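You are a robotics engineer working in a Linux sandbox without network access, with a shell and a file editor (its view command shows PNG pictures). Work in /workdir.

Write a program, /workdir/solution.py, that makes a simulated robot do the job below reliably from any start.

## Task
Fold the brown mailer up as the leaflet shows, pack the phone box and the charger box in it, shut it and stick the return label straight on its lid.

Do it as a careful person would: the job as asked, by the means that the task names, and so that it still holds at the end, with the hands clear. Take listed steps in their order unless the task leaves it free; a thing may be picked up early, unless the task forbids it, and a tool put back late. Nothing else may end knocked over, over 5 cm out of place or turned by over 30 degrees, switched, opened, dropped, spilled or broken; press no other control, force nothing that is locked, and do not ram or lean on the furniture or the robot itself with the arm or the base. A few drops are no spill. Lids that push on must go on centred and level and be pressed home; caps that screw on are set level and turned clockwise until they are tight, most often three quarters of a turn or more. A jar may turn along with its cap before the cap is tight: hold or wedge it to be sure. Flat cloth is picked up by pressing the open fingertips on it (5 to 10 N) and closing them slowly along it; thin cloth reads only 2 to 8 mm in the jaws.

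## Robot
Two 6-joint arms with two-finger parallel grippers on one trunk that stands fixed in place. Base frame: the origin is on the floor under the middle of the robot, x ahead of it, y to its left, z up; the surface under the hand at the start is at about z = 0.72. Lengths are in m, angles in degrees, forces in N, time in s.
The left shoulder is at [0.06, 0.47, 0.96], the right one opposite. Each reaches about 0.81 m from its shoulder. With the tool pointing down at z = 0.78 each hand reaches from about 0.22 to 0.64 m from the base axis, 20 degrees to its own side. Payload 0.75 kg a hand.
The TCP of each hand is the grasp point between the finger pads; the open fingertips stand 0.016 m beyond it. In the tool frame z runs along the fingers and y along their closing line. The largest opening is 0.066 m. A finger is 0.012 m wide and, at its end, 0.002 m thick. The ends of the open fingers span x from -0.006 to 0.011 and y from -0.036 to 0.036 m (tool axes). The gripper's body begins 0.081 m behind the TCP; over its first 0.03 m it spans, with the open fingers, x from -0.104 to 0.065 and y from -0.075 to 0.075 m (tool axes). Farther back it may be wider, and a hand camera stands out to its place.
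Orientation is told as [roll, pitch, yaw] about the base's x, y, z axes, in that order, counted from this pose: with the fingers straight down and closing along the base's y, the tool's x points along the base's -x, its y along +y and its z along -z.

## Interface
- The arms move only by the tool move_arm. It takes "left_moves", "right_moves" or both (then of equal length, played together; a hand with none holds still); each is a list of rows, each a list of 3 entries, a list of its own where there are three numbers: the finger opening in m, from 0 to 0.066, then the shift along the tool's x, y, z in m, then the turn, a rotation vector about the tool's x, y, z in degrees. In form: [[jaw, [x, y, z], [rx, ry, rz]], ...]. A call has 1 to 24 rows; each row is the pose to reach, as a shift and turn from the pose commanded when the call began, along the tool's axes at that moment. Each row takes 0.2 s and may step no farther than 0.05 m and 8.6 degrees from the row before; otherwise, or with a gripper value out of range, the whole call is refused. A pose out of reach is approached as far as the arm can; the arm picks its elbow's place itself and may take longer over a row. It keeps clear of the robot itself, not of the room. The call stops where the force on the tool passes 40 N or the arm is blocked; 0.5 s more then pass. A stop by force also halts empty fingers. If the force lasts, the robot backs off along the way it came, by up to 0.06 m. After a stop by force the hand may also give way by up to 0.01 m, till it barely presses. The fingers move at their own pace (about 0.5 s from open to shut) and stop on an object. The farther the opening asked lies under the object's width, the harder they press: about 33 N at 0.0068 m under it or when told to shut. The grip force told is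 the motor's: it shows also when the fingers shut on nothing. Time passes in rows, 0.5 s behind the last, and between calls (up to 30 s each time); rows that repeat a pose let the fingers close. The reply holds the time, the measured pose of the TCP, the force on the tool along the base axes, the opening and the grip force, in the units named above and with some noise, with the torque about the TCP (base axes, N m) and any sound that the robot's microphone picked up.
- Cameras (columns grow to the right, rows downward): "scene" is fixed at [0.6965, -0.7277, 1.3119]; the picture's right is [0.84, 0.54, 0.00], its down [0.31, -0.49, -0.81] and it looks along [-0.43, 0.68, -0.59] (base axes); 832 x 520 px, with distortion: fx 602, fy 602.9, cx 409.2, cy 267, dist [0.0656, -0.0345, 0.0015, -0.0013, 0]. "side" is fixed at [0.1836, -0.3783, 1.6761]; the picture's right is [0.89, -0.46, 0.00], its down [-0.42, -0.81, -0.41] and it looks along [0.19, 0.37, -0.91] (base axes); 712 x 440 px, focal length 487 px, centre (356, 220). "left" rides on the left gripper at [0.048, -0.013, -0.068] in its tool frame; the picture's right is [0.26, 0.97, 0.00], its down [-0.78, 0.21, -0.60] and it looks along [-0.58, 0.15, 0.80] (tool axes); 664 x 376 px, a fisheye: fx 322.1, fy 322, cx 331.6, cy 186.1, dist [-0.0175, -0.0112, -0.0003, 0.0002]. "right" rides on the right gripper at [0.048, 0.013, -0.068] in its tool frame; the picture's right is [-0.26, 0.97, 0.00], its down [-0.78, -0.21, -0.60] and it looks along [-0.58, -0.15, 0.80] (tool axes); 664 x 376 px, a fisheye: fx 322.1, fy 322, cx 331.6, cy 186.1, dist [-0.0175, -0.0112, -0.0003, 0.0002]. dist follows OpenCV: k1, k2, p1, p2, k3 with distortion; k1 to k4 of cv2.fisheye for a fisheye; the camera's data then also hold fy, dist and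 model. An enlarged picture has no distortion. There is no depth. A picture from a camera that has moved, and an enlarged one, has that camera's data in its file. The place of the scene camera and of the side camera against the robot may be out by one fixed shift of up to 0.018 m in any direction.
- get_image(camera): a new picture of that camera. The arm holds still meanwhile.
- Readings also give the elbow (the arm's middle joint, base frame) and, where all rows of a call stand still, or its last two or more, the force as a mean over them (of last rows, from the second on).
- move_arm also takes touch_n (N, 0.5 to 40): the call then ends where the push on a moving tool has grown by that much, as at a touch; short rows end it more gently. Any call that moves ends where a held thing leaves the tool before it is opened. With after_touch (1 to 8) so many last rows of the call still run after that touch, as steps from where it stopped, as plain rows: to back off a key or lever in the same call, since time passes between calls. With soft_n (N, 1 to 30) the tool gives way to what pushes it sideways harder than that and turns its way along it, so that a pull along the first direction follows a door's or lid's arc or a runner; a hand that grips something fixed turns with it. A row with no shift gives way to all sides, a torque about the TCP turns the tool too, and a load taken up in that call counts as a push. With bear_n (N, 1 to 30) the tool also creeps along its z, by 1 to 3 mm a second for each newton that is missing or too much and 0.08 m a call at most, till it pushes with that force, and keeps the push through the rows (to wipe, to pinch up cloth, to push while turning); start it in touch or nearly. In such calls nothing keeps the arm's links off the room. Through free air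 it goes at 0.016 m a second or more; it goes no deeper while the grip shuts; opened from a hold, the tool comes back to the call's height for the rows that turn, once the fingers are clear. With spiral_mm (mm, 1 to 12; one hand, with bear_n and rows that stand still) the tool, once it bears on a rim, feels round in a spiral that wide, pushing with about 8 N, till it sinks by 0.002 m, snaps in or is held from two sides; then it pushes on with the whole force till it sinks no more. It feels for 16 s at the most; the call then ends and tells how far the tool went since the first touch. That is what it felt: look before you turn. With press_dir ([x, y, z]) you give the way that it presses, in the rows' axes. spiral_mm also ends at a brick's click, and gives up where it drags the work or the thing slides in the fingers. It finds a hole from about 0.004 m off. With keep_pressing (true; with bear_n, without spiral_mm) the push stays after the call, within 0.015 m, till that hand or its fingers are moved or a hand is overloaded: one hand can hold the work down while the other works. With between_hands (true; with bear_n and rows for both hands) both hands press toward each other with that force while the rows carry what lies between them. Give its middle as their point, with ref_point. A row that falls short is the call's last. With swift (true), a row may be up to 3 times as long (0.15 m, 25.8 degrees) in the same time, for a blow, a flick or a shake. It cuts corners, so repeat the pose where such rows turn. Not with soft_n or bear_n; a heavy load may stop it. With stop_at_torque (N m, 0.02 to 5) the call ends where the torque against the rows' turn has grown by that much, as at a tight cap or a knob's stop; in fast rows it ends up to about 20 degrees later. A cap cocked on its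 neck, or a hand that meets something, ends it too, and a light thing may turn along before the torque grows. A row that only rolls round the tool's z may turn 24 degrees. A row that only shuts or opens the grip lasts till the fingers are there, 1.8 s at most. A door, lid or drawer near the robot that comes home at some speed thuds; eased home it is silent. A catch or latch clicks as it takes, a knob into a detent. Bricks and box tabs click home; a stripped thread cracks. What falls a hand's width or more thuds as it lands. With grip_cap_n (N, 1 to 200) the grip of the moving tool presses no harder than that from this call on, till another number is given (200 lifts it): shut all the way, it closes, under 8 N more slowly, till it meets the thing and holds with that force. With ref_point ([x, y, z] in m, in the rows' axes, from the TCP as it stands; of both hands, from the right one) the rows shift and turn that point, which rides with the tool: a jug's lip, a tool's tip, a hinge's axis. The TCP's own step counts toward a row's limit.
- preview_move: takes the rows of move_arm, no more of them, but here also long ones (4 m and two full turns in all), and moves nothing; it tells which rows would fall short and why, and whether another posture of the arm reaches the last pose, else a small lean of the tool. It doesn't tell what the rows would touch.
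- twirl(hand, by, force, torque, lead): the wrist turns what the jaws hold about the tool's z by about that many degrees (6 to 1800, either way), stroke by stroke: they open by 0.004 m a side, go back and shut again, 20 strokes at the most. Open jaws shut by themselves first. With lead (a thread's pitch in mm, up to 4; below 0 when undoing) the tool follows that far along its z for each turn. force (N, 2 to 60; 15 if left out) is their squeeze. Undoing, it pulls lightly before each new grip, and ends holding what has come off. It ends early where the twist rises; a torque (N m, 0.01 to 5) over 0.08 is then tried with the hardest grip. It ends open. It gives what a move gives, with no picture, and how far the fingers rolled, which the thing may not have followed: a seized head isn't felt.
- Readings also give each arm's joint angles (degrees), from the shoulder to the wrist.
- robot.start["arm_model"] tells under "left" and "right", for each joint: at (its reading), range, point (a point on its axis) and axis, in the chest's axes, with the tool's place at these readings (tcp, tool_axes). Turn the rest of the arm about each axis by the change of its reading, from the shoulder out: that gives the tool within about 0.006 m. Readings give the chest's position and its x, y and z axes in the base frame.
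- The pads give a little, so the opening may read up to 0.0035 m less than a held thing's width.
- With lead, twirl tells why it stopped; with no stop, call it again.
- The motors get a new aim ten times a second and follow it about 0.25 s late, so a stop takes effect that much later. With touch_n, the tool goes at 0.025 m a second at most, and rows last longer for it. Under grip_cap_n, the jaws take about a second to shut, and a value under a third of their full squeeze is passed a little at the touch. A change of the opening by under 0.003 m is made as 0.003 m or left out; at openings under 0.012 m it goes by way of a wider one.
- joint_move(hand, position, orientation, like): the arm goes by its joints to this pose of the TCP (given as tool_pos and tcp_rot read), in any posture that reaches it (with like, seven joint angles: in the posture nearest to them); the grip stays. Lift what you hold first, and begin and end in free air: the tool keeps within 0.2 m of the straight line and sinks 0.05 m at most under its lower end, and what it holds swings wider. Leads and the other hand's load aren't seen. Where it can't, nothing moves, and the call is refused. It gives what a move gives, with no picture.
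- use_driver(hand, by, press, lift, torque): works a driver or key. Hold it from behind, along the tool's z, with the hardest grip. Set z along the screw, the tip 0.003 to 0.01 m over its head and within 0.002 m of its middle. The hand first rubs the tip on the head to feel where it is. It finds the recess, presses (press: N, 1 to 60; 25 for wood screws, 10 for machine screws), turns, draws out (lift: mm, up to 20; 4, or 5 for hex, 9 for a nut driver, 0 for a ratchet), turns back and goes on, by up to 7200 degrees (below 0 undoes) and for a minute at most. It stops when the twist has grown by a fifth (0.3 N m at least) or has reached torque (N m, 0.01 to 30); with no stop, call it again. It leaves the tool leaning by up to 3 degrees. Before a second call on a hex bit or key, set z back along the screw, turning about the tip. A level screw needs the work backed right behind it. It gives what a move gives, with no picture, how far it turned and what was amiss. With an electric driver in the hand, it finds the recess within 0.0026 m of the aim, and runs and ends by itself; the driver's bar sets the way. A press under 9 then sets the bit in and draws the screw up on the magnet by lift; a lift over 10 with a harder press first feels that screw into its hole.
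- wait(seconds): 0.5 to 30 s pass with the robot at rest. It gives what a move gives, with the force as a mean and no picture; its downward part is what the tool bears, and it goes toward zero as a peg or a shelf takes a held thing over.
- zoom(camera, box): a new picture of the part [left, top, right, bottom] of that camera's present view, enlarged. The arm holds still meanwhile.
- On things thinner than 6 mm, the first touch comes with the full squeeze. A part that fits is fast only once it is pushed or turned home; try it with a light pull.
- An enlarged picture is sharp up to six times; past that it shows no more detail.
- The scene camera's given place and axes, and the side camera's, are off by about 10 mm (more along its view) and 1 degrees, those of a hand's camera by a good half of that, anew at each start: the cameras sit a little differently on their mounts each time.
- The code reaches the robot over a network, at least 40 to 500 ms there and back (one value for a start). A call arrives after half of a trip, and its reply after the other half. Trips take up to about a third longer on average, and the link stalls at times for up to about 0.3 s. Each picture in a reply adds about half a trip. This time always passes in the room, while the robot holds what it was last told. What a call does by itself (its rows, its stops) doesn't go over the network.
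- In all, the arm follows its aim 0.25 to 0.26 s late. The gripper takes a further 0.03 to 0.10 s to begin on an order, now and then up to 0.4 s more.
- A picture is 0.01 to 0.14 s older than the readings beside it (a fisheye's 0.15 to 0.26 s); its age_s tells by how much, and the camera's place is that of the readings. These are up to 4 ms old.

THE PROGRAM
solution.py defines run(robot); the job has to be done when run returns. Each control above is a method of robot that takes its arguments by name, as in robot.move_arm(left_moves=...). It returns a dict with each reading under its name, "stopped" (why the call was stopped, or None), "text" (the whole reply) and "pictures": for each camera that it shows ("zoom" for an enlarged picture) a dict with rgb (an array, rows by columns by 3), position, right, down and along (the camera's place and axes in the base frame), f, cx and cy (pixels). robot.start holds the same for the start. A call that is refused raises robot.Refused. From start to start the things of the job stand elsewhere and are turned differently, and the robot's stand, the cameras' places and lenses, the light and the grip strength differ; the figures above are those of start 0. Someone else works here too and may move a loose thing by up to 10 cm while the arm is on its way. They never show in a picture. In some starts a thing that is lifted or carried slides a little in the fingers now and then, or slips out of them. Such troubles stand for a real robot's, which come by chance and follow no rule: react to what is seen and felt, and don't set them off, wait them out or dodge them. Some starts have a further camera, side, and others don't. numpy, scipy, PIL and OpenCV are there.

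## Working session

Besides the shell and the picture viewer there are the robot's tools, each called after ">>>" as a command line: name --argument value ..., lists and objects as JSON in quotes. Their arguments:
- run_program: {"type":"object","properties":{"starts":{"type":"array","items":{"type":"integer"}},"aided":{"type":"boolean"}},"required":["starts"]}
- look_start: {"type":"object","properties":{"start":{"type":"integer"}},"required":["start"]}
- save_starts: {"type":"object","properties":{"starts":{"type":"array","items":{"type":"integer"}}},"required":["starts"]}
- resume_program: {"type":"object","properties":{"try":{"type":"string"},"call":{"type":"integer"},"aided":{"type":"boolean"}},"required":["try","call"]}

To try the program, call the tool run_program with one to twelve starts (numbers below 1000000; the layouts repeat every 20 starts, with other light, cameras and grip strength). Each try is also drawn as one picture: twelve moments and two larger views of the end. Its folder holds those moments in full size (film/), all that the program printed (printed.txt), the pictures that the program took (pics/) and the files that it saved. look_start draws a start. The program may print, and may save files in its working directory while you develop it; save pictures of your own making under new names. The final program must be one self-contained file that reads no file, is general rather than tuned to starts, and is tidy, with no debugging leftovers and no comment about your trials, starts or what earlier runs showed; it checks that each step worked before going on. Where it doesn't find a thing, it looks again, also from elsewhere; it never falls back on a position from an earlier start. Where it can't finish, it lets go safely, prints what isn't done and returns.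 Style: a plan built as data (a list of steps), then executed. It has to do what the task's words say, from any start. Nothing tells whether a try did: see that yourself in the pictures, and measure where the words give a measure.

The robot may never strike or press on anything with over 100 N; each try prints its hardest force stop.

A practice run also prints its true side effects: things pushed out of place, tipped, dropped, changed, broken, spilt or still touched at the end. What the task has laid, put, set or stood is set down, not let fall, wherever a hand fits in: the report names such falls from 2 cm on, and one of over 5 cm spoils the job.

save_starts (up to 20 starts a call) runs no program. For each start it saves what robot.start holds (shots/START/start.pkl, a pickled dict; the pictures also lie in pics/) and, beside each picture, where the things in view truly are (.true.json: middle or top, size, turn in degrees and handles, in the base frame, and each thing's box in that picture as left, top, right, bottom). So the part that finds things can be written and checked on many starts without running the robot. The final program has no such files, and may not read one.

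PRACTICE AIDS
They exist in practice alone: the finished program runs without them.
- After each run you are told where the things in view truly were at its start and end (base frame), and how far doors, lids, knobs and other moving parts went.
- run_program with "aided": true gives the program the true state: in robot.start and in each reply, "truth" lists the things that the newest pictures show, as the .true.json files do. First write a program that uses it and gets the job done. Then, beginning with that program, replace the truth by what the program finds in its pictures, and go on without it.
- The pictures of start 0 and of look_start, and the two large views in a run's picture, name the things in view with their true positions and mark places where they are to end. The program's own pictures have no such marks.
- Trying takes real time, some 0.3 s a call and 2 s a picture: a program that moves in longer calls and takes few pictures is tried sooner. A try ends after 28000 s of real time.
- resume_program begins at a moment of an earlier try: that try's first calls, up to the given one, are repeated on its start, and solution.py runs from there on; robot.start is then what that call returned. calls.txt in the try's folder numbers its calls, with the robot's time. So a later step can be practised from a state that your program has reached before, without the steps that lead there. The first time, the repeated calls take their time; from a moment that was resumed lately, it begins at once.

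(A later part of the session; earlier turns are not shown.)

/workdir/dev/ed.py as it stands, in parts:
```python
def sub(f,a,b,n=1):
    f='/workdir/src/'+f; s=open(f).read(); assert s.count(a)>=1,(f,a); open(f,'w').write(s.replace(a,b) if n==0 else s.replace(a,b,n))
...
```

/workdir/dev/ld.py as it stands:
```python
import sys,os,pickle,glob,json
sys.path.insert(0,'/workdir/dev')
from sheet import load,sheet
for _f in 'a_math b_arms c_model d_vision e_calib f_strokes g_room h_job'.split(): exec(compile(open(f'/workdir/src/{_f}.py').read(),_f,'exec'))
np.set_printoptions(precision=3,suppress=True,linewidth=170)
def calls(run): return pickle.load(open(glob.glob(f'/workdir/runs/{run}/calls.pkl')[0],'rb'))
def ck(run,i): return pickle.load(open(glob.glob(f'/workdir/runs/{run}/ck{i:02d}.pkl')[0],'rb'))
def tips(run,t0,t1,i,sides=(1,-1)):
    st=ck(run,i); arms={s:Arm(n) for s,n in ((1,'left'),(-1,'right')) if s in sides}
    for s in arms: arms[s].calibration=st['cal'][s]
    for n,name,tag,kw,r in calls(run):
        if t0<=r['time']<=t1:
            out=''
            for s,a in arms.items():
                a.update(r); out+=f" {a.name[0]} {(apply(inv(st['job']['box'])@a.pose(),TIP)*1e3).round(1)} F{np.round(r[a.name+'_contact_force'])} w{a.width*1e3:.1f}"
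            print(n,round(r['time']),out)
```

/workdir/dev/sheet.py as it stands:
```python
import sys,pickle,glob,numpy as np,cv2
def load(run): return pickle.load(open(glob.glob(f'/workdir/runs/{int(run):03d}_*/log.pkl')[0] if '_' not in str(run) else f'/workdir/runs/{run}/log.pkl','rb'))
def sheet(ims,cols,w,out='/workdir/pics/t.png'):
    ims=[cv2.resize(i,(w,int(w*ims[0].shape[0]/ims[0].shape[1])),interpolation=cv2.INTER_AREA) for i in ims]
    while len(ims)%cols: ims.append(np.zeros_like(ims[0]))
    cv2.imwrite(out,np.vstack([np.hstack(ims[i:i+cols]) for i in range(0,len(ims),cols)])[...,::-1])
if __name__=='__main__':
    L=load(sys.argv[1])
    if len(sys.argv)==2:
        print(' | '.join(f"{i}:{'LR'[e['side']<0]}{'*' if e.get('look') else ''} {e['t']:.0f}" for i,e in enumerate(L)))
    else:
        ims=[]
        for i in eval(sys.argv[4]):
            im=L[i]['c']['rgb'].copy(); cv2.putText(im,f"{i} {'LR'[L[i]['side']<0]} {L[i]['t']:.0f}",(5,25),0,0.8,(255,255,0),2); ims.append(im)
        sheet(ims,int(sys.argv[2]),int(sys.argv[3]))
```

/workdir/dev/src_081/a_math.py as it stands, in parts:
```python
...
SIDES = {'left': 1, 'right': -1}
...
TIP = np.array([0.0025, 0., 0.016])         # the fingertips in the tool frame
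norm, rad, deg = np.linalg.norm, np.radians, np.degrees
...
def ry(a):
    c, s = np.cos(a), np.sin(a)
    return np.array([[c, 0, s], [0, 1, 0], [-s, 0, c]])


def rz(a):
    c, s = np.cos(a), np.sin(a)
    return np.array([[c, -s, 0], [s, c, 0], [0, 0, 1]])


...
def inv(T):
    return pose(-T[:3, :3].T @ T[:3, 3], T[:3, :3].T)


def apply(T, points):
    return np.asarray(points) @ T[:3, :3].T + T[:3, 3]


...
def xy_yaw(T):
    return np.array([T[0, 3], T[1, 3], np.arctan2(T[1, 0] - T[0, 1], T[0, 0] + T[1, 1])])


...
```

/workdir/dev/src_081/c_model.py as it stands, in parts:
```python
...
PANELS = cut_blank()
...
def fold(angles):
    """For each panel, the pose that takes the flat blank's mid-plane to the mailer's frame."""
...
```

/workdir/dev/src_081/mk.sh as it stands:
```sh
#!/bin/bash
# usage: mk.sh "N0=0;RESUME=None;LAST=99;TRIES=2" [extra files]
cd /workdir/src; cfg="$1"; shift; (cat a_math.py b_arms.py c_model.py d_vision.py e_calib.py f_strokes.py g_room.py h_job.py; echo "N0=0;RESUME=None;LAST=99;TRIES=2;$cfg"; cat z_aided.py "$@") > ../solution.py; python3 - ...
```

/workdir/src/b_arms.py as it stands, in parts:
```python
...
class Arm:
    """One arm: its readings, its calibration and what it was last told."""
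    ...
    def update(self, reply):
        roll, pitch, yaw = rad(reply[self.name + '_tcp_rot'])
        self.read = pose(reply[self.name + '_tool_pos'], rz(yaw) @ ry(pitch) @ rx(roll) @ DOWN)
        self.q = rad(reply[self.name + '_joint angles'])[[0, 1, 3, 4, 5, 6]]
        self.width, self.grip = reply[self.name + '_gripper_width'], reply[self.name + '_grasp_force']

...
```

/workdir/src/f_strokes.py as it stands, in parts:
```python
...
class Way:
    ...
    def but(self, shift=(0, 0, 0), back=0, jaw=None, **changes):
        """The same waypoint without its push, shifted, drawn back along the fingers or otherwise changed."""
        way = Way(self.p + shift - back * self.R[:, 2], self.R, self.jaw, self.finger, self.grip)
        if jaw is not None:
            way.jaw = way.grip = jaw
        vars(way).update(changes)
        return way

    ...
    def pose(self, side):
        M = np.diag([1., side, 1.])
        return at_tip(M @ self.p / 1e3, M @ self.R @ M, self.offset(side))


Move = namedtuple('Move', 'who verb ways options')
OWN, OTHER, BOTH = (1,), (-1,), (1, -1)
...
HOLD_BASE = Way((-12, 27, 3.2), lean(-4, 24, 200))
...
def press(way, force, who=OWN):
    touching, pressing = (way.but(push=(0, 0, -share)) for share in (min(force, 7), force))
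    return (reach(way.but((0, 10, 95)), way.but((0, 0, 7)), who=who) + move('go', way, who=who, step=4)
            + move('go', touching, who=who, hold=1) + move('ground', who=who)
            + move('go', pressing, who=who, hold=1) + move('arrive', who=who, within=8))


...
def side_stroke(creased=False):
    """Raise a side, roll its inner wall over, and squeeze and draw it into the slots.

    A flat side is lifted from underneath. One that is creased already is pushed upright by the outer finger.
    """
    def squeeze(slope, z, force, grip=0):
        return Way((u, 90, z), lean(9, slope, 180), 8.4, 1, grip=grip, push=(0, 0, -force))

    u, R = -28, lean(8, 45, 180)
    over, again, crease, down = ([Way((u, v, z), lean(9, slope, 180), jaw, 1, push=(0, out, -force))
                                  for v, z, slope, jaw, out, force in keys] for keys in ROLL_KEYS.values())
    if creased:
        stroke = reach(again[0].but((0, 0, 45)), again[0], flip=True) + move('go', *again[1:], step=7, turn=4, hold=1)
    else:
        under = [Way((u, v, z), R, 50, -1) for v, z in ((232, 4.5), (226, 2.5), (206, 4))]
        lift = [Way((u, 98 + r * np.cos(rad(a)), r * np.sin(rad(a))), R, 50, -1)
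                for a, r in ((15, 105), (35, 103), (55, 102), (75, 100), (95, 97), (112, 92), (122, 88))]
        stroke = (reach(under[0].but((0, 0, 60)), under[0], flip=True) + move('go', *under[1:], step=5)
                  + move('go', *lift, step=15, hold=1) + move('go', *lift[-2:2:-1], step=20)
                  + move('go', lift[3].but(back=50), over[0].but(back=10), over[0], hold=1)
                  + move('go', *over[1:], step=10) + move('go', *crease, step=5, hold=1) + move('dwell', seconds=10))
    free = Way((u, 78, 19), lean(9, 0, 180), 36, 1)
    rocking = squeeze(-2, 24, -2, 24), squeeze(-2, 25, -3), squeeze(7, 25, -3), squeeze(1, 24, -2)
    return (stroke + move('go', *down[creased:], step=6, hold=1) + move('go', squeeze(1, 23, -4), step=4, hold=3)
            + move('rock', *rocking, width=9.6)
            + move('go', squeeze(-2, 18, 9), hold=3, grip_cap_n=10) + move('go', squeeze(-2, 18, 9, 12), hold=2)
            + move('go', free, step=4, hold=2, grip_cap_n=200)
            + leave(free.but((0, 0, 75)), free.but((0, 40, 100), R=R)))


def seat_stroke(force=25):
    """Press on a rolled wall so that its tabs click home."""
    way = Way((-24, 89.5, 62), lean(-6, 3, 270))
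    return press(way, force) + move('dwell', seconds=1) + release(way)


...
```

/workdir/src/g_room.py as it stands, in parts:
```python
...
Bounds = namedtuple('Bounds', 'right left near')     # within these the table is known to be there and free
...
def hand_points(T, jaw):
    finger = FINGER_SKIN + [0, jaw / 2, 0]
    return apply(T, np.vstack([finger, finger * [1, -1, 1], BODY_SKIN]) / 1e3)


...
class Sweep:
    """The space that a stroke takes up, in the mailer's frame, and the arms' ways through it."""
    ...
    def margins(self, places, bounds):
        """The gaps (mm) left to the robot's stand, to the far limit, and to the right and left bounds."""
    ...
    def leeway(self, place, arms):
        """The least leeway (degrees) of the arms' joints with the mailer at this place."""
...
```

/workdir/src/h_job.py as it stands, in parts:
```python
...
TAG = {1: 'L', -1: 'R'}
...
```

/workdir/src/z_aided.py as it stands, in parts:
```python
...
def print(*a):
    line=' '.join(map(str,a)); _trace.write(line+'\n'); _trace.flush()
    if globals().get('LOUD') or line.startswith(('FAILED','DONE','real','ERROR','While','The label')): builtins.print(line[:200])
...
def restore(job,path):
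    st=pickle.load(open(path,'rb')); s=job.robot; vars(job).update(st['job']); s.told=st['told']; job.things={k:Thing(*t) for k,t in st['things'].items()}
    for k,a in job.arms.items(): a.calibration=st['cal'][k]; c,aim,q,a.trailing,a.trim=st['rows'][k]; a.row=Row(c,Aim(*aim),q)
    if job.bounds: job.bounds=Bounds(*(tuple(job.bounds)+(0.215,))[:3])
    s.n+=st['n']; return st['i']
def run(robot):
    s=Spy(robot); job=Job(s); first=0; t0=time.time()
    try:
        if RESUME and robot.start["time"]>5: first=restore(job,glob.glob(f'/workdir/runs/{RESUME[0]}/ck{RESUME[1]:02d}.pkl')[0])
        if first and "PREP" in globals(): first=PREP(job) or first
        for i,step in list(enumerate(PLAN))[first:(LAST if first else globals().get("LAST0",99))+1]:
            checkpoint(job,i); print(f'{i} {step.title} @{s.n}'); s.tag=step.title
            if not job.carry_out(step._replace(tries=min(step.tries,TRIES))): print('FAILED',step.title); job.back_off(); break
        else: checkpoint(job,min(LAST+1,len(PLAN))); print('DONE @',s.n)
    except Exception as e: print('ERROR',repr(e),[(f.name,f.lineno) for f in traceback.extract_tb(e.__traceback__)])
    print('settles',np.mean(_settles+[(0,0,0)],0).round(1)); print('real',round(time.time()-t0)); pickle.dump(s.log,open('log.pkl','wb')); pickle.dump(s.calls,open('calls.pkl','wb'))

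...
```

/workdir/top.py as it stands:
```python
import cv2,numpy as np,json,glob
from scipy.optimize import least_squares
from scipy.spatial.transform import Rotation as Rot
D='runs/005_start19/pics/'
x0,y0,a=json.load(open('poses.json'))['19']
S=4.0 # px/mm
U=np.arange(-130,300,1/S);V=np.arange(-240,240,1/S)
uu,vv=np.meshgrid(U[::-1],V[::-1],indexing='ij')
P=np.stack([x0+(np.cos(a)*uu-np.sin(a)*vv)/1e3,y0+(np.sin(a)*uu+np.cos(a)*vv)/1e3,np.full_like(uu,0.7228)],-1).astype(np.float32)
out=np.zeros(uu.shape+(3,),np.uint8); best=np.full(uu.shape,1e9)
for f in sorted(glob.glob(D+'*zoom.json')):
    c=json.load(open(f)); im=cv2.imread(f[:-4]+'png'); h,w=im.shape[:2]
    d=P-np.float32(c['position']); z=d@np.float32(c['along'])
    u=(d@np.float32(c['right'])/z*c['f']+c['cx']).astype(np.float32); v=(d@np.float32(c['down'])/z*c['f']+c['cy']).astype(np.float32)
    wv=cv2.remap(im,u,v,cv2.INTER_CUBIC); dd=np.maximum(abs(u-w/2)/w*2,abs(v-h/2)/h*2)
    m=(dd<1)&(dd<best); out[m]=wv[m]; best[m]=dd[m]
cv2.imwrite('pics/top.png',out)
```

```bash
cd /workdir; cat > dev/rolls2.py <<'E'
exec(open('/workdir/dev/ld.py').read())
for f in sorted(sum((glob.glob(f'/workdir/runs/{p}*/calls.pkl') for p in sys.argv[1:]),[])):
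    C=pickle.load(open(f,'rb')); run=f.split('/')[3]; L=load(run)
    for i,(n,name,tag,kw,r) in enumerate(C):
        if tag.startswith('roll') and name=='wait' and kw['seconds']==10:
            h=tag.split()[2]; s=SIDES[h]; e=[e for e in L if e.get('look') and e['t']<r['time']]
            if not e: continue
            e=e[-1]; a=Arm(h); a.calibration=[x for x in L if x['side']==s][-1]['cal']; out=''
            for n2,nm,tg,k2,r2 in C[i-2:i]+C[i+1:i+4]:
                a.update(r2); T=inv(e['box'])@a.pose(); p=apply(T,TIP+[0,s*(a.width/2+0.001),0])*1e3
                out+=f" ({p[0]:.0f},{p[1]*s:.0f},{p[2]:.0f})F{r2[h+'_contact_force'][2]:.0f}"+('*' if 'click' in str(r2.get('heard')) else '')+('STOP' if r2['stopped'] else '')
            t=e['truth'].get('base') or e['truth'].get('brown mailer inside'); 
            print(run,h[0],out,' inner',round(e['angles']['inner'+TAG[s]]),'box',xy_yaw(e['box']).round(2))
E
python3 dev/rolls2.py 076 08
```

```text
076_start3 l  (-26,93,72)F-1 (-26,81,53)F7 (-26,78,25)F1 (-26,90,27)F0 (-25,90,18)F10*  inner 11 box [ 0.35  0.04 -0.14]
076_start3 r  (-27,93,71)F2 (-27,81,54)F10 (-27,77,29)F1 (-27,84,32)F1 (-27,78,30)F2  inner 12 box [ 0.34  0.12 -0.06]
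076_start5 l  (-25,92,73)F4 (-24,82,62)F21 (-25,80,26)F1 (-25,89,27)F-1 (-24,89,21)F13  inner 14 box [ 0.35 -0.02 -0.07]
076_start5 r  (-27,92,71)F4 (-26,82,54)F8 (-26,78,27)F1 (-26,90,29)F-1 (-25,90,20)F13*  inner 12 box [ 0.38  0.02 -0.22]
081_start1 l  (-26,91,72)F4 (-25,80,57)F13 (-27,75,28)F-0 (-27,88,31)F2 (-26,88,19)F9*  inner 13 box [ 0.36 -0.03  0.13]
081_start1 r  (-25,92,71)F3 (-24,81,56)F10 (-25,76,29)F0 (-26,84,31)F-0 (-25,80,28)F2*  inner 11 box [ 0.36  0.05 -0.14]
081_start17 l  (-27,93,73)F1 (-25,78,59)F16 (-29,76,25)F0 (-28,88,26)F-3 (-27,88,18)F14*  inner 16 box [0.34 0.04 0.06]
081_start17 r  (-28,92,70)F3 (-28,82,53)F8 (-28,79,28)F0 (-27,91,30)F0 (-26,91,20)F12*  inner 12 box [ 0.36  0.07 -0.14]
081_start18 l  (-25,94,70)F2 (-25,82,55)F10 (-26,78,27)F0 (-25,90,30)F2 (-24,90,19)F11*  inner 10 box [ 0.36 -0.04  0.14]
081_start18 r  (-27,92,72)F4 (-26,82,55)F10 (-28,76,27)F0 (-27,89,30)F2 (-27,89,17)F10*  inner 13 box [ 0.34  0.02 -0.07]
081_start2 l  (-27,94,73)F3 (-25,82,58)F13 (-26,78,28)F2 (-25,90,31)F1 (-25,90,20)F11*  inner 9 box [ 0.33 -0.04 -0.11]
081_start2 r  (-27,93,71)F4 (-27,81,55)F10 (-26,77,29)F0 (-26,89,31)F2 (-24,89,19)F12*  inner 12 box [ 0.38  0.07 -0.21]
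081_start3 l  (-27,92,73)F-2 (-26,86,64)F27 (-25,85,24)F1 (-27,91,27)F2STOP (-27,91,27)F1  inner 12 box [ 0.35  0.03 -0.16]
081_start3 l  (-29,91,72)F-2 (-28,73,63)F19 (-27,58,58)F1STOP (-27,63,56)F-0 (-24,65,65)F-1  inner 100 box [0.4 0.1 0. ]
081_start3 l  (-29,92,73)F-3 (-29,72,62)F18 (-27,58,60)F1STOP (-28,62,58)F1 (-25,65,63)F-2  inner 82 box [0.4  0.09 0.02]
081_start3 l  (-28,91,72)F-2 (-28,73,62)F17 (-27,66,55)F-1STOP (-27,66,55)F-2 (-25,67,65)F-2  inner 78 box [0.41 0.08 0.04]
081_start6 l  (-28,92,72)F1 (-28,82,54)F10 (-29,76,26)F0 (-29,89,29)F1 (-27,89,19)F14*  inner 12 box [ 0.33  0.01 -0.1 ]
081_start6 r  (-27,93,71)F4 (-26,84,55)F12 (-27,76,25)F-0 (-26,89,28)F-0 (-25,89,18)F11*  inner 14 box [ 0.33  0.01 -0.01]
084_start1 l  (-27,94,72)F3 (-26,87,61)F28 (-25,84,61)F3STOP (-25,84,62)F3 (-25,84,62)F4  inner 10 box [0.4  0.04 0.15]
084_start10 l  (-24,92,76)F-2 (-24,82,56)F9 (-24,78,27)F1 (-25,92,30)F1 (-23,91,19)F12*  inner 10 box [0.38 0.09 0.23]
084_start10 r  (-29,89,71)F4 (-30,80,55)F9 (-31,74,26)F1 (-30,86,29)F2 (-29,86,19)F10*  inner 16 box [ 0.36 -0.02 -0.14]
084_start13 l  (-27,93,73)F-2 (-27,82,54)F9 (-29,77,26)F1 (-29,83,28)F-1 (-28,81,26)F1  inner 10 box [ 0.36  0.06 -0.02]
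084_start13 r  (-27,93,71)F-0 (-26,96,59)F21 (-16,94,59)F4STOP (-15,94,59)F2 (-15,94,59)F1  inner 14 box [0.43 0.03 0.42]
084_start17 l  (-26,91,72)F3 (-26,80,56)F13 (-28,75,27)F-0 (-28,88,29)F1 (-27,88,20)F12*  inner 11 box [0.35 0.02 0.05]
084_start17 r  (-28,93,70)F4 (-28,83,54)F10 (-28,79,28)F0 (-27,90,30)F3 (-26,90,19)F12*  inner 13 box [ 0.36  0.07 -0.14]
084_start18 l  (-27,93,71)F4 (-28,83,51)F5 (-26,85,23)F1 (-26,91,25)F-0 (-26,91,18)F11  inner 10 box [0.35 0.01 0.05]
084_start3 l  (-27,94,74)F-2 (-27,81,53)F6 (-26,84,24)F1 (-26,90,25)F-0 (-25,90,19)F10  inner 9 box [ 0.35  0.03 -0.13]
```

```bash
cd /workdir/src; python3 - <<'E'
import sys; sys.path.insert(0,'/workdir/dev')
from ed import *
sub('f_strokes.py',"*down[creased:]","*down[1 if creased else 0:]")
sub('z_aided.py',"""first=restore(job,glob.glob(f'/workdir/runs/{RESUME[0]}/ck{RESUME[1]:02d}.pkl')[0])""",
"""first=restore(job,min((f'/workdir/runs/{r}/ck{i:02d}.pkl' for r,i in RESUME),key=lambda p:abs(pickle.load(open(p,'rb'))['t']-robot.start['time'])))""")
E
./mk.sh "TRIES=1;RESUME=[('084_start18',8),('084_start1',8),('084_start3',8)];LAST=8;TRACE=lambda s,arms,ways,o:2*(ways[0].finger==1 and ways[0].p[1]<150 and ways[0].p[2]<80)"
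```

```text
(no output)
```

>>> resume_program --try "084_start18" --call 487 --aided true

```text
start 18: the program ran to its end; ended at 905 s after 89 calls; force stops 0; side effects: none; picture: runs/086_start18/film.png
truly, at the start (base frame, m): brown mailer middle [0.306, -0.139, 0.721], turned -88.0 degrees; phone box middle [0.481, 0.152, 0.729], turned 87.0 degrees; brown mailer inside top [0.31, -0.139, 0.723], turned -88.0 degrees; charger box middle [0.335, 0.189, 0.729], turned -64.0 degrees; return label middle [0.397, -0.373, 0.795], turned -86.0 degrees; label feeder middle [0.44, -0.37, 0.757], turned -86.0 degrees; brown mailer right back ear middle [0.395, -0.256, 0.721], turned to 0.0 degrees (shut 90.0, open 0.0); brown mailer right wall top middle [0.311, -0.3, 0.721], turned to 0.0 degrees (shut 90.0, open 0.0); brown mailer right outer wall middle [0.31, -0.267, 0.721], turned to -0.0 degrees (shut 90.0, open 0.0); brown mailer right inner wall middle [0.312, -0.332, 0.721], turned to 0.0 degrees (shut 90.0, open 0.0); brown mailer left inner wall middle [0.3, 0.054, 0.721], turned to 0.0 degrees (shut 90.0, open 0.0); brown mailer left wall top middle [0.301, 0.021, 0.721], turned to 0.0 degrees (shut 90.0, open 0.0); brown mailer right lid wing middle [0.481, -0.243, 0.721], turned to 0.0 degrees (shut 90.0, open 0.0); brown mailer left outer wall middle [0.302, -0.011, 0.721], turned to -0.0 degrees (shut 90.0, open 0.0); brown mailer left back ear middle [0.387, -0.017, 0.721], turned to 0.0 degrees (shut 90.0, open 0.0); brown mailer right front ear middle [0.225, -0.262, 0.721], turned to -0.0 degrees (shut 90.0, open 0.0)
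truly, at the end (base frame, m): brown mailer middle [0.348, 0.014, 0.721], turned -88.0 degrees; phone box middle [0.481, 0.152, 0.729], turned 87.0 degrees; brown mailer inside top [0.352, 0.014, 0.723], turned -88.0 degrees; charger box middle [0.237, 0.191, 0.729], turned -63.0 degrees; return label middle [0.397, -0.373, 0.795], turned -86.0 degrees; brown mailer left lid wing middle [0.404, 0.125, 0.836], turned to 1.1 degrees (shut 90.0, open 0.0); brown mailer right lid wing middle [0.413, -0.092, 0.836], turned to 0.3 degrees (shut 90.0, open 0.0); brown mailer right inner wall middle [0.356, -0.178, 0.727], turned to 11.3 degrees (shut 90.0, open 0.0); brown mailer left wall top middle [0.345, 0.109, 0.78], turned to 91.8 degrees (shut 90.0, open 0.0); brown mailer right wall top middle [0.355, -0.147, 0.722], turned to 0.0 degrees (shut 90.0, open 0.0); brown mailer left outer wall middle [0.344, 0.112, 0.751], turned to 89.5 degrees (shut 90.0, open 0.0); label feeder middle [0.44, -0.37, 0.757], turned -86.0 degrees; brown mailer left front ear middle [0.312, 0.108, 0.751], turned to 89.5 degrees (shut 90.0, open 0.0); brown mailer left inner wall middle [0.345, 0.105, 0.751], turned to 87.5 degrees (shut 90.0, open 0.0); brown mailer left back ear middle [0.377, 0.11, 0.751], turned to 89.5 degrees (shut 90.0, open 0.0); brown mailer right back ear middle [0.385, -0.085, 0.751], turned to 78.1 degrees (shut 90.0, open 0.0)
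truly, parts that move: brown mailer right back ear turns from 90 (shut) to 0 (open) degrees: 0 at the start, -27.6 to 151.5 on the way, 78.1 at the end; brown mailer right wall top turns from 90 (shut) to 0 (open) degrees: 0 at the start, -0.1 to 5.5 on the way, 0 at the end; brown mailer right outer wall turns from 90 (shut) to 0 (open) degrees: -0 at the start, -0.2 to 1 on the way, 0.3 at the end; brown mailer right inner wall turns from 90 (shut) to 0 (open) degrees: 0 at the start, 0 to 33.2 on the way, 11.3 at the end; brown mailer left inner wall turns from 90 (shut) to 0 (open) degrees: 0 at the start, 0 to 113.8 on the way, 87.5 at the end; brown mailer left wall top turns from 90 (shut) to 0 (open) degrees: 0 at the start, -0.7 to 92.7 on the way, 91.8 at the end; brown mailer right lid wing turns from 90 (shut) to 0 (open) degrees: 0 at the start, 0 to 0.4 on the way, 0.3 at the end; brown mailer left outer wall turns from 90 (shut) to 0 (open) degrees: -0 at the start, -3.8 to 91.1 on the way, 89.5 at the end
DONE @ 576
real 86
```

>>> resume_program --try "084_start1" --call 370 --aided true

```text
start 1: the program ran to its end; ended at 750 s after 92 calls; force stops 0; side effects: none; picture: runs/087_start1/film.png
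truly, at the start (base frame, m): brown mailer middle [0.282, -0.057, 0.721], turned -65.0 degrees; phone box middle [0.543, 0.197, 0.729], turned -96.0 degrees; brown mailer inside top [0.286, -0.055, 0.723], turned -65.0 degrees; charger box middle [0.353, 0.224, 0.729], turned -21.0 degrees; return label middle [0.373, -0.357, 0.795], turned -66.0 degrees; label feeder middle [0.412, -0.34, 0.757], turned -66.0 degrees; brown mailer right inner wall middle [0.363, -0.233, 0.721], turned to 0.0 degrees (shut 90.0, open 0.0); brown mailer right wall top middle [0.349, -0.203, 0.721], turned to 0.0 degrees (shut 90.0, open 0.0); brown mailer right back ear middle [0.409, -0.131, 0.721], turned to 0.0 degrees (shut 90.0, open 0.0); brown mailer right outer wall middle [0.336, -0.173, 0.721], turned to -0.0 degrees (shut 90.0, open 0.0); brown mailer left back ear middle [0.309, 0.087, 0.721], turned to 0.0 degrees (shut 90.0, open 0.0); brown mailer left lid wing middle [0.392, 0.113, 0.721], turned to 0.0 degrees (shut 90.0, open 0.0); brown mailer right lid wing middle [0.483, -0.084, 0.721], turned to 0.0 degrees (shut 90.0, open 0.0); brown mailer left outer wall middle [0.228, 0.059, 0.721], turned to -0.0 degrees (shut 90.0, open 0.0); brown mailer left wall top middle [0.215, 0.089, 0.721], turned to 0.0 degrees (shut 90.0, open 0.0); brown mailer left inner wall middle [0.201, 0.118, 0.721], turned to 0.0 degrees (shut 90.0, open 0.0)
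truly, at the end (base frame, m): brown mailer middle [0.396, 0.049, 0.722], turned -81.0 degrees; phone box middle [0.543, 0.197, 0.729], turned -96.0 degrees; brown mailer inside top [0.4, 0.049, 0.723], turned -81.0 degrees; charger box middle [0.255, 0.233, 0.729], turned -21.0 degrees; return label middle [0.373, -0.357, 0.795], turned -66.0 degrees; brown mailer left lid wing middle [0.441, 0.166, 0.836], turned to -1.1 degrees (shut 90.0, open 0.0); brown mailer right lid wing middle [0.473, -0.049, 0.836], turned to 0.9 degrees (shut 90.0, open 0.0); brown mailer right inner wall middle [0.426, -0.141, 0.729], turned to 14.1 degrees (shut 90.0, open 0.0); brown mailer left wall top middle [0.382, 0.143, 0.78], turned to 95.0 degrees (shut 90.0, open 0.0); label feeder middle [0.412, -0.34, 0.757], turned -66.0 degrees; brown mailer right wall top middle [0.421, -0.11, 0.722], turned to 0.2 degrees (shut 90.0, open 0.0); brown mailer left outer wall middle [0.381, 0.146, 0.751], turned to 89.6 degrees (shut 90.0, open 0.0); brown mailer left inner wall middle [0.382, 0.14, 0.751], turned to 85.4 degrees (shut 90.0, open 0.0); brown mailer left front ear middle [0.35, 0.138, 0.751], turned to 89.5 degrees (shut 90.0, open 0.0); brown mailer left back ear middle [0.414, 0.148, 0.751], turned to 89.5 degrees (shut 90.0, open 0.0); brown mailer right back ear middle [0.444, -0.044, 0.751], turned to 79.7 degrees (shut 90.0, open 0.0)
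truly, parts that move: brown mailer right inner wall turns from 90 (shut) to 0 (open) degrees: 0 at the start, -1.7 to 36.4 on the way, 14.1 at the end; brown mailer right wall top turns from 90 (shut) to 0 (open) degrees: 0 at the start, -2.2 to 1.4 on the way, 0.2 at the end; brown mailer right back ear turns from 90 (shut) to 0 (open) degrees: 0 at the start, -21.9 to 151.6 on the way, 79.7 at the end; brown mailer right outer wall turns from 90 (shut) to 0 (open) degrees: -0 at the start, -7.8 to 4.2 on the way, 0.5 at the end; brown mailer left back ear turns from 90 (shut) to 0 (open) degrees: 0 at the start, -30 to 172 on the way, 89.5 at the end; brown mailer left lid wing turns from 90 (shut) to 0 (open) degrees: 0 at the start, -1.5 to 0.3 on the way, -1.1 at the end; brown mailer right lid wing turns from 90 (shut) to 0 (open) degrees: 0 at the start, 0 to 1 on the way, 0.9 at the end; brown mailer left outer wall turns from 90 (shut) to 0 (open) degrees: -0 at the start, -0.2 to 91.2 on the way, 89.6 at the end
DONE @ 462
real 80
```

```bash
cd /workdir/runs; cat 086*/trace.txt 087*/trace.txt
```

```text
8 roll the left side over @488
  plan 3 opt0 [0.348 0.011] 3 tow=None gap 28 margin 20 lee 11 things 4
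#0 [-28 145  60] l d[ 1  1 -1] F[-2  2  2] w52.8/0 
#1 [-28 117  73] l d[2 2 1] F[ 0  2 -4] w52.8/0 outerL=67.7 back_earL=84.5
#2 [-28  89  74] l d[ 1  3 -3] F[-3  3  4] w53.2/0 topL=28.5 front_earL=89.9 outerL=90.3 back_earL=89.9
#3 [-28  81  66] l d[ 2  5 -3] F[-3  7 11] w50.4/0 topL=77.1 front_earL=101.3 innerL=18.5 back_earL=95.7
#4 [-28  80  56] l d[ 2  2 -3] F[ 1 -1  6] w44.4/2 topL=87.5 front_earL=89.2 outerL=88.0 innerL=50.7 back_earL=89.1
#5 [-28  73  54] l d[ 0  3 -3] F[-2  3  3] w41.3/1 topL=89.9 innerL=41.1
#6 [-28  67  46] l d[ 1  3 -3] F[-2  2  3] w38.5/0 innerL=43.8
#7 [-28  67  34] l d[ 1  2 -3] F[-3  3  3] w32.2/1 innerL=56.3 topL=92.1 back=84.4
#8 [-28  71  23] l d[1 1 0] F[-2  3  2] w29.4/0 innerL=65.0
#9 [-28  80  21] l d[ 2 -2  6] F[-2 -1  1] w26.9/2 innerL=70.4
#10 [-28  90  23] l d[ 2 -1  5] F[ 3 -3 -1] w8.0/33 innerL=113.8 outerL=90.1 topL=66.1
   ! 859 heard: click, click
#11 [-28  90  18] l d[ 3  0 -1] F[ 0  1 11] w8.8/9 innerL=99.7 topL=80.6 front=87.6 back=87.5
#12 [-28  90  18] l d[ 0  2 -7] F[-1  0  2] w13.3/0 
#13 [-28  78  19] l d[-1  0 -1] F[ 2 -4 -3] w36.0/0 
  882s #14 back_earL=89 outerL=94 topL=97 innerL=90 | moved [1 2] 0  topL!81 innerL!98
  904s #16 innerL=84 | moved [-1  1] 0  topL!92
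DONE @ 576
settles [1.8 1.  0.8]
real 86
8 roll the left side over @371
  plan 9 opt0 [0.395 0.041] 9 tow=None gap 38 margin 39 lee 6 things 4
#0 [-28 145  60] l d[ 1  1 -1] F[-2  3  2] w52.9/0 
#1 [-28 117  73] l d[1 1 1] F[-1  1 -3] w52.9/0 outerL=69.0
#2 [-28  89  74] l d[ 0  3 -1] F[-2  3  4] w52.9/0 topL=23.9 outerL=89.2
#3 [-28  81  66] l d[ 0  6 -1] F[-2  5  9] w50.4/1 topL=69.3 front_earL=98.9 outerL=91.2 back_earL=103.3
#4 [-28  80  56] l d[1 2 4] F[-1  4 16] w45.1/2 topL=88.3 front_earL=96.8 innerL=22.7 back_earL=98.8
#5 [-28  73  54] l d[ 1  2 -1] F[-1  2  5] w42.6/1 topL=98.1 front_earL=93.2 front=86.7 back_earL=93.3
#6 [-28  67  46] l d[ 0  1 -1] F[-2  2  6] w39.8/1 innerL=29.2
#7 [-28  67  34] l d[-1  1 -3] F[-2  1  4] w32.0/1 front_earL=90.6 innerL=48.0 back_earL=90.7
#8 [-28  71  23] l d[ 0  1 -1] F[-2  2  2] w29.2/1 innerL=60.4
#9 [-28  80  21] l d[ 0 -4  5] F[-2 -3  1] w27.4/3 outerL=89.0 innerL=63.7
#10 [-28  90  23] l d[ 0 -2  6] F[ 3 -4  1] w8.3/31 innerL=110.6 topL=69.4
   ! 702 heard: click, click
#11 [-28  90  18] l d[ 1 -2 -1] F[-1  1 10] w9.0/8 innerL=98.0 topL=82.4 back=87.7
#12 [-28  90  18] l d[ 0  0 -6] F[-1  0  3] w12.4/1 
#13 [-28  78  19] l d[-3  1 -2] F[ 3 -4 -4] w35.7/0 innerL=96.0
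  725s #14 front_earL=87 back_earL=80 outerL=90 topL=85 innerL=99 | moved [1 0] 0  back_earL!90
  749s #16 back_earL=87 topL=98 innerL=89 | moved [-1  2] 0 
DONE @ 462
settles [2.5 1.7 0.8]
real 80
```

```bash
cd /workdir; cat > dev/hh2.py <<'E'
exec(open('/workdir/dev/ld.py').read())
run,t0,t1=sys.argv[1],float(sys.argv[2]),float(sys.argv[3]); L=load(run); arms={s:Arm(n) for n,s in SIDES.items()}
for s in arms: arms[s].calibration=[x for x in L if x['side']==s][-1]['cal']
for n,name,tag,kw,r in calls(run):
    if t0<=r['time']<=t1:
        for a in arms.values(): a.update(r)
        P={s:hand_points(a.pose(),a.width*1e3) for s,a in arms.items()}; d,j=cKDTree(P[1]).query(P[-1]); k=d.argmin()
        if d[k]<0.03: print(n,round(r['time']),f'gap {d[k]*1e3:.0f}','L',(apply(inv(arms[1].pose()),P[1][j[k]])*1e3).round(),'R',(apply(inv(arms[-1].pose()),P[-1][k])*1e3).round(),np.round(r['left_contact_force']),np.round(r['right_contact_force']))
E
python3 dev/hh2.py 084_start13 955 990; echo; python3 dev/hh2.py 084_start1 655 680; echo; python3 dev/hh2.py 084_start18 810 842; cat dev/hh.py
```

```text
491 958 gap 14 L [-20.  73. -79.] R [  2. -27.  16.] [ 4. -5. 16.] [-6. -8.  3.]

384 657 gap 10 L [-3. 27. 16.] R [-20. -73. -79.] [-3.  3.  4.] [ 0.  3. 23.]

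505 832 gap 16 L [ -5.  73. -86.] R [-20. -73. -79.] [-4.  3.  1.] [ 1.  1. 22.]
506 833 gap 19 L [ -5.  73. -79.] R [-20. -73. -79.] [ 5. -6. -0.] [ 1.  2. 20.]
507 835 gap 15 L [ -5.  73. -86.] R [-20. -73. -79.] [-2.  2. 11.] [ 1.  1. 21.]
508 836 gap 15 L [ -5.  73. -99.] R [-20. -73. -79.] [-0.  1.  2.] [ 1.  1. 22.]
509 838 gap 18 L [ -5.  73. -86.] R [-20. -73. -79.] [ 3. -5. -4.] [ 1.  1. 21.]
"hand-to-hand clearance along two-handed strokes"
exec(open('/workdir/dev/ld.py').read())
def hh(name,stroke,side=1):
    last={}; out=[]
    for who,verb,ways,o in stroke:
        for k,w in enumerate(ways):
            for h in who: last[h*side]=w
            if len(last)==2:
                P=[hand_points(last[h].pose(h),last[h].jaw)*1e3 for h in(1,-1)]
                d,i=cKDTree(P[0]).query(P[1]); j=d.argmin()
                if d[j]<25: out.append(f'{verb}{w.p.round().astype(int)}:{d[j]:.0f}@{P[1][j].round().astype(int)}')
    print(name,*out,sep='\n   ')
if __name__=='__main__':
    hh('roll',held(side_stroke(),HOLD_BASE,20))
    hh('ears',held(ear_stroke('back',86,-5)+ear_stroke('front',86,-5),HOLD_BASE,20))
    hh('front',wall_stroke('front',*take_flat_wall('front',-10)))
    hh('back',wall_stroke('back',*take_flat_wall('back',10)))
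    hh('wings',wing_stroke())
    hh('crease',held(crease_stroke(),HOLD_WALL,20))
    hh('tuck',held(tuck_stroke(),HOLD_WALL,20))
    hh('stick',stick_stroke(0,False),-1)
    for s in ((6,6),(0,18),(18,18)): hh('notch',tow_by_notches(*s))
```

```bash
cd /workdir; python3 dev/sheet.py 084_start13 | tail -c 200; python3 dev/sheet.py 084_start13 2 660 "[56,57,58,59]"; python3 -c "
exec(open('dev/ld.py').read())
L=load('084_start13'); print(xy_yaw(L[54]['box']),{k:(v['middle'] if 'middle' in v else v.get('top')) for k,v in L[57]['truth'].items() if k in ('label feeder','return label','brown mailer')})
for n,name,tag,kw,r in calls('084_start13'):
    if 960<r['time']<996 and 'right_moves' in kw: print(n,r['right_joint angles'],r['right_elbow'],r['text'][-0:0])
"
```

```text
:R* 653 | 46:L* 721 | 47:R* 721 | 48:L* 806 | 49:R* 806 | 50:L* 838 | 51:R* 838 | 52:L* 879 | 53:R* 879 | 54:L* 921 | 55:R* 921 | 56:L 983 | 57:R 983 | 58:L 1006 | 59:R 1006 | 60:L* 1023 | 61:R* 1023
[0.435 0.032 0.419] {'brown mailer': None, 'return label': None, 'label feeder': None}
493 [21.4, 56.0, 0.0, 65.2, -140.7, -74.7, -15.7] [0.323, -0.367, 1.078] 
494 [30.9, 54.9, 0.0, 63.0, -143.7, -70.7, -5.7] [0.3, -0.3259, 1.0839] 
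495 [36.4, 55.7, 0.0, 55.8, -161.9, -73.5, 8.1] [0.2869, -0.3031, 1.0801] 
497 [40.5, 60.5, 0.0, 43.1, -172.7, -81.5, 17.4] [0.2813, -0.281, 1.056] 
502 [40.1, 60.0, 0.0, 44.4, -172.0, -80.5, 17.2] [0.2812, -0.2831, 1.059] 
503 [39.7, 60.8, 0.0, 33.4, -172.2, -93.6, 18.7] [0.284, -0.2839, 1.0542] 
504 [39.6, 60.3, 0.0, 35.1, -172.1, -92.3, 18.6] [0.284, -0.285, 1.057] 
505 [39.5, 60.3, 0.0, 35.4, -171.9, -92.0, 18.5] [0.284, -0.285, 1.057] 
```

View /workdir/pics/t.png

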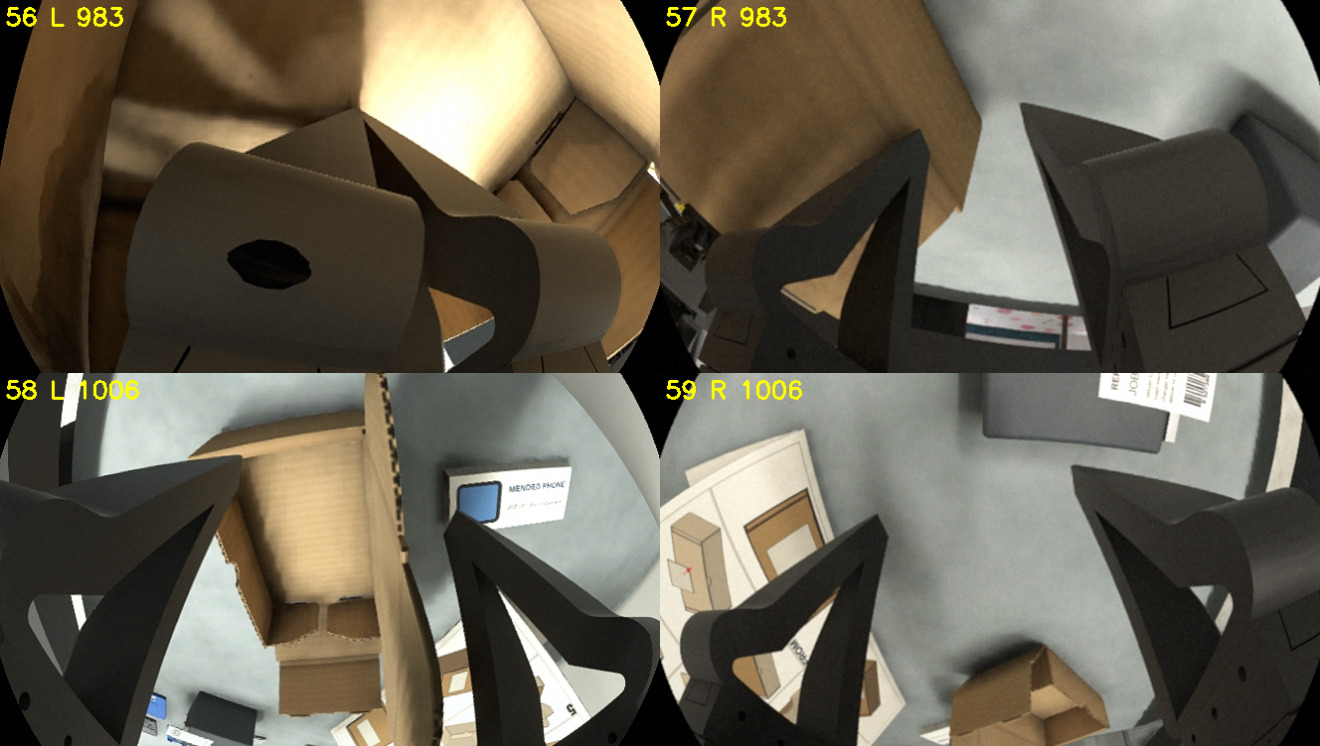

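```bash
cd /workdir; cat > dev/lee.py <<'E'
exec(open('/workdir/dev/ld.py').read())
arms={s:Arm(n) for n,s in SIDES.items()}
def leemap(name,stroke,side=1,xs=(0.33,0.37,0.41),yaws=(-12,0,12)):
    w=Sweep(stroke,side); print(name,' y=-0.16..0.12; stand margin at x=.35:',w.margins(np.array([[0.35,0,0]]),Bounds(-1,1,0))[0,0].round())
    for x in xs: print(' ',x,' | '.join(' '.join(f'{w.leeway(np.array([x,y,rad(a)]),arms):3.0f}' for y in (-0.16,-0.12,-0.08,-0.04,0,0.06,0.12)) for a in yaws))
def variant(stroke,du,tilt,spin):
    out=[]
    for who,verb,ways,o in stroke:
        ws=[]
        for w in ways:
            R=ry(rad(tilt-9))@w.R@rz(rad(spin)); ws.append(w.but((du,0,0),R=R,finger=-w.finger if spin else w.finger))
        out.append(Move(who,verb,tuple(ws),{**o,'flip':False} if verb=='turn' and spin else o))
    return out
def cardgap(stroke,angles):
    w=Sweep(stroke,1); fr=fold(angles); out={}
    for n in ('front','back','lid','wingL','tuck'):
        o=PANELS[n].outline; g=np.array(list(product(np.arange(o[:,0].min(),o[:,0].max(),3),np.arange(o[:,1].min(),o[:,1].max(),3),[0.])))
        g=g[[cv2.pointPolygonTest(np.float32(o),tuple(p[:2]),False)>=0 for p in g]]
        out[n]=int(cKDTree(w.points).query(apply(fr[n],g))[0].min())
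    return out
if __name__=='__main__':
    A=dict(front=88,back=88)
    leemap('A',side_stroke()); print(cardgap(side_stroke(),A))
    for du,tilt in ((10,-15),(10,-22)):
        s=variant(side_stroke(),du,tilt,180); leemap(f'B{du,tilt}',s); print(cardgap(s,A))
    leemap('hold',press(HOLD_BASE,20,OTHER)); leemap('seat',seat_stroke())
E
python3 dev/lee.py
```

```text
A  y=-0.16..0.12; stand margin at x=.35: 39.0
  0.33 -11   6   7   7   7   7   6 | -11   9   9   9   9   9   9 |  -3  11  11  11  11  12  12
  0.37 -11  -6   7   6   6   6   5 | -11   2   9   9   8   8   8 | -11   6  10  10  11  11  10
  0.41 -11 -11   1   6   6   5   4 | -11 -11   6   8   8   7   7 | -11 -11   9  10  10  10   9
{'front': 21, 'back': 32, 'lid': 9, 'wingL': 8, 'tuck': 10}
B(10, -15)  y=-0.16..0.12; stand margin at x=.35: 56.0
  0.33   9  15  13  12  10   9   7 |   3   4   3   2   3   0   1 | -70 -184 -29  -2 -42   0 -174
  0.37   3  14  17  17  15  13  11 |   2   7   7   6   6   5   5 | -15 -12  -3  -1  -5   0  -3
  0.41 -11   9  17  21  19  17  15 | -11   8  12  10  10   9   9 | -11 -36  -1  -7  -1  -1   1
{'front': 11, 'back': 69, 'lid': 0, 'wingL': 0, 'tuck': 0}
B(10, -22)  y=-0.16..0.12; stand margin at x=.35: 44.0
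  0.33   9   5   4   3   0 -93  -3 |  -4  -1  -3  -4   1 -163 -143 | -163 -145 -133 -185 -176 -161 -144
  0.37   8  10   9   7   5   3   1 |  -0   1  -8  -2   0 -12  -1 | -157 -195 -181 -170 -162 -148 -145
  0.41   1  12  13  11   9   7   4 |  -3   4   3   1  -0  -1 -94 | -201 -173 -31   1 -151   2 -159
{'front': 4, 'back': 68, 'lid': 16, 'wingL': 17, 'tuck': 17}
hold  y=-0.16..0.12; stand margin at x=.35: 32.0
  0.33 -18   4   4   7  10  18  15 | -14   1  11  12  15  21  15 | -11 -18   6  12  19  22  13
  0.37   1   7   8  11  14  21  11 |  -3  10  15  17  20  20  11 | -11 -18   5  11  18  18   8
  0.41  12  12  13  15  19  17   7 |   3  10  16  22  23  16   5 | -11   0   6  11  17  14   1
seat  y=-0.16..0.12; stand margin at x=.35: 96.0
  0.33  12  21  28  34  39  33  29 |  12  21  28  34  40  33  28 |  11  21  28  34  39  34  29
  0.37  -1  16  24  30  35  36  32 |   6  17  25  31  36  36  31 |   4  17  25  31  36  37  31
  0.41 -11  10  19  26  31  38  35 | -11  12  21  27  33  39  34 | -11  12  21  27  33  39  34
```

```bash
cd /workdir; cat dev/fake.py dev/top.py dev/fk.sh | cut -c1-260
```

```text
"a perfect robot with a scripted mailer, to catch plain bugs and to see the plans"
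import sys,os,json,glob,time,traceback
exec(open('/workdir/dev/ld.py').read())
class Refused(Exception): pass
class Fake:
    Refused=Refused
    def __init__(s): s.q={n:postures(g,pose([0.38,0.17*g,0.96],DOWN))[0] for n,g in SIDES.items()}; s.T={n:fk(g,s.q[n]) for n,g in SIDES.items()}; s.w={n:0.066 for n in SIDES}; s.t=0; s.held=0.003; s.start=s.wait(0)
    def wait(s,seconds):
        s.t+=seconds; r=dict(time=s.t,text='',stopped=None)
        for n,g in SIDES.items():
            q=s.q[n]+sag(g,s.q[n]); T=fk(g,q); M=T[:3,:3]@DOWN
            r.update({n+'_tool_pos':T[:3,3],n+'_tcp_rot':deg([np.arctan2(M[2,1],M[2,2]),-np.arcsin(M[2,0]),np.arctan2(M[1,0],M[0,0])]),n+'_joint angles':np.insert(deg(q),2,0),n+'_gripper_width':s.w[n] or s.held,n+'_grasp_force':0})
        return r
    def move_arm(s,**kw):
        for n,g in SIDES.items():
            rows=kw.get(n+'_moves'); T0=s.T[n]
            for j,p,r in rows or[]:
                T=T0@pose(p,rot(rad(r))); d,a=apart(T,s.T[n]); assert d<0.05 and a<8.6 and len(rows)<=24
                s.T[n]=T; s.q[n]=ik(g,T,s.q[n]); s.w[n]=j; k=len(rows)
        return s.wait(0.2*k+0.8)
    def joint_move(s,hand,position,orientation,like):
        a=rad(orientation); s.T[hand]=pose(position,rz(a[2])@ry(a[1])@rx(a[0])@DOWN); s.q[hand]=ik(SIDES[hand],s.T[hand],rad(like)[[0,1,3,4,5,6]]); return s.wait(3)
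def layout(s):
    d={}
    for f in glob.glob(f'/workdir/shots/{s}/pics/*.true.json'):
        for t in json.load(open(f))['things']: d[t['name']]=t
    th={n:planar(*d[k]['centre'][:2],rad(d[k]['yaw']+(90 if n=='label' else 0)),TABLE+SIZES[n][2]) for n,k in(('phone','phone box'),('charger','charger box'),('label','return label'))}
    return json.load(open('/workdir/poses.json'))[str(s)],th
EFFECT=[{},{},dict(front=88),dict(back=88),dict(innerL=14),dict(innerR=14),dict(front_earR=90,back_earR=90),dict(front_earL=90,back_earL=90),dict(outerL=90,topL=90,innerL=90),dict(outerR=90,topR=90,innerR=90),{},{},dict(lid=66,wingL=88,wingR=88),dict(lid=48,tu
_best=Planner.best
def best(self,sweeps,tows,now,*a):
    r=_best(self,sweeps,tows,now,*a); _,k,place,tow=r; w=sweeps[k]; cost=self.cost(w,place,a[0])
    if len(self.things)<len(job.things): return r
    if tow is not None: c=self.tow(tows,now,place)[0]; out.append(f'T{tow}'+f'!{c:.0f}'*int(c>10))
    else: out.append(f'[{cost:.0f} o{k} {place[0]*1e3:.0f},{place[1]*1e3:.0f},{deg(place[2]):.0f} g{w.clearance(place[None],self.things)[0]:.0f} m{w.margins(place[None],self.bounds)[0].min():.0f}{"PFRL"[w.margins(place[None],self.bounds)[0].argmin()]} l{w.leew
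    return r
Planner.best=best; LIM=int(sys.argv[2]) if len(sys.argv)>2 else 30; LAST=int(sys.argv[3]) if len(sys.argv)>3 else 99
Job.look=lambda self,**k:[self.lookout(g) for g in(1,-1)]; Job.find=lambda self,n:0; Job.sight_box=lambda s,n:s.grasp(n); Job.sight_label=lambda s,h:h
Driver.do_feel=Driver.do_arrive=Driver.settle=Driver.do_ground=Driver.do_rock=lambda *a,**k:0
def flip(a,b):
    st=[0]
    def f(*_): st[0]^=1; return a if st[0] else b
    return f
Job.is_packed=flip(False,True); _sk=[None,0,0]; Job.label_skew=lambda *a:_sk.append(_sk.pop(0)) or _sk[-1]
def work(self,stroke,side,**ex):
    self.drive.perform(stroke,side,self.box); self.look(); self.angles.update(ex)
Job.work=work
_sl=Job.slide
def slide(self,n,d):
    out.append(f'S{n[0]}({d[0]*1e3:.0f},{d[1]*1e3:.0f})'); _sl(self,n,d)
Job.slide=slide
for L in eval(sys.argv[1]):
    f=Fake(); job=Job(f); p,th=layout(L); job.box=planar(*p); out=[]; t0=time.time()
    for n,T in th.items(): job.note(n,T)
    job.find_things()
    for i,step in list(enumerate(PLAN))[2:LAST+1]:
        out.append(f' {i}:')
        try: step.act(job,*step.arguments)
        except Trouble as e: out.append(f'TROUBLE {e} {[(x.name,x.lineno) for x in traceback.extract_tb(e.__traceback__)][1:3]}')
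        job.angles.update(EFFECT[i])
    print(f'{L:2d} cpu {time.time()-t0:.0f}',re.sub(r' \d+:(T\d+)*(?= |$)','',''.join(out)),'| tows',''.join(out).count('T'),flush=True)
import sys
src=open('/workdir/dev/fake.py').read(); cases=eval(sys.argv[1]); sys.argv=sys.argv[:1]; exec(src[:src.index('for L in eval')])
ims=[]; _b2=Planner.best; seen=[]
def best2(self,sweeps,tows,now,*a): r=_b2(self,sweeps,tows,now,*a); seen.append((self,sweeps[r[1]],r[2])); return r
Planner.best=best2
for L,K in cases:
    f=Fake(); job=Job(f); p,th=layout(L); job.box=planar(*p); out=[]
    for n,T in th.items(): job.note(n,T)
    job.find_things()
    for i,step in list(enumerate(PLAN))[2:K+1]:
        try: step.act(job,*step.arguments)
        except Trouble: pass
        job.angles.update(EFFECT[i])
    pl,w,place=seen[-1]; im=np.full((280,460,3),255,np.uint8); px=lambda P:np.int32(np.c_[(0.46-P[:,1])*500,(0.7-P[:,0])*500]); B=planar(*place)
    for pts,c in((w.points[w.points[:,2]<84],(255,220,160)),(w.points[w.points[:,2]<27],(255,0,0)),(w.card[w.card[:,2]<27],(120,80,30))):
        q=px(apply(B,pts/1e3)); q=q[(q[:,0]>=0)&(q[:,0]<460)&(q[:,1]>=0)&(q[:,1]<280)]; im[q[:,1],q[:,0]]=c
    for t in pl.things: cv2.polylines(im,[px(t.rim()[:-1])],True,(0,0,255),2)
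    for x in(PLATFORM_X,FAR_X): im[int((0.7-x)*500)]=0
    for y in job.bounds: im[:,np.clip(int((0.46-y)*500),0,459)]=(0,160,0)
    cv2.putText(im,f'{L}:{K}',(3,18),0,0.6,(0,0,0),2); ims.append(im)
sheet(ims,3,460)
#!/bin/bash
cd /workdir; python3 dev/fake.py "range(0,20,2)" "$@" > /tmp/f0.txt 2>&1 &  python3 dev/fake.py "range(1,20,2)" "$@" > /tmp/f1.txt 2>&1; wait
cat /tmp/f0.txt /tmp/f1.txt | sort -n
```

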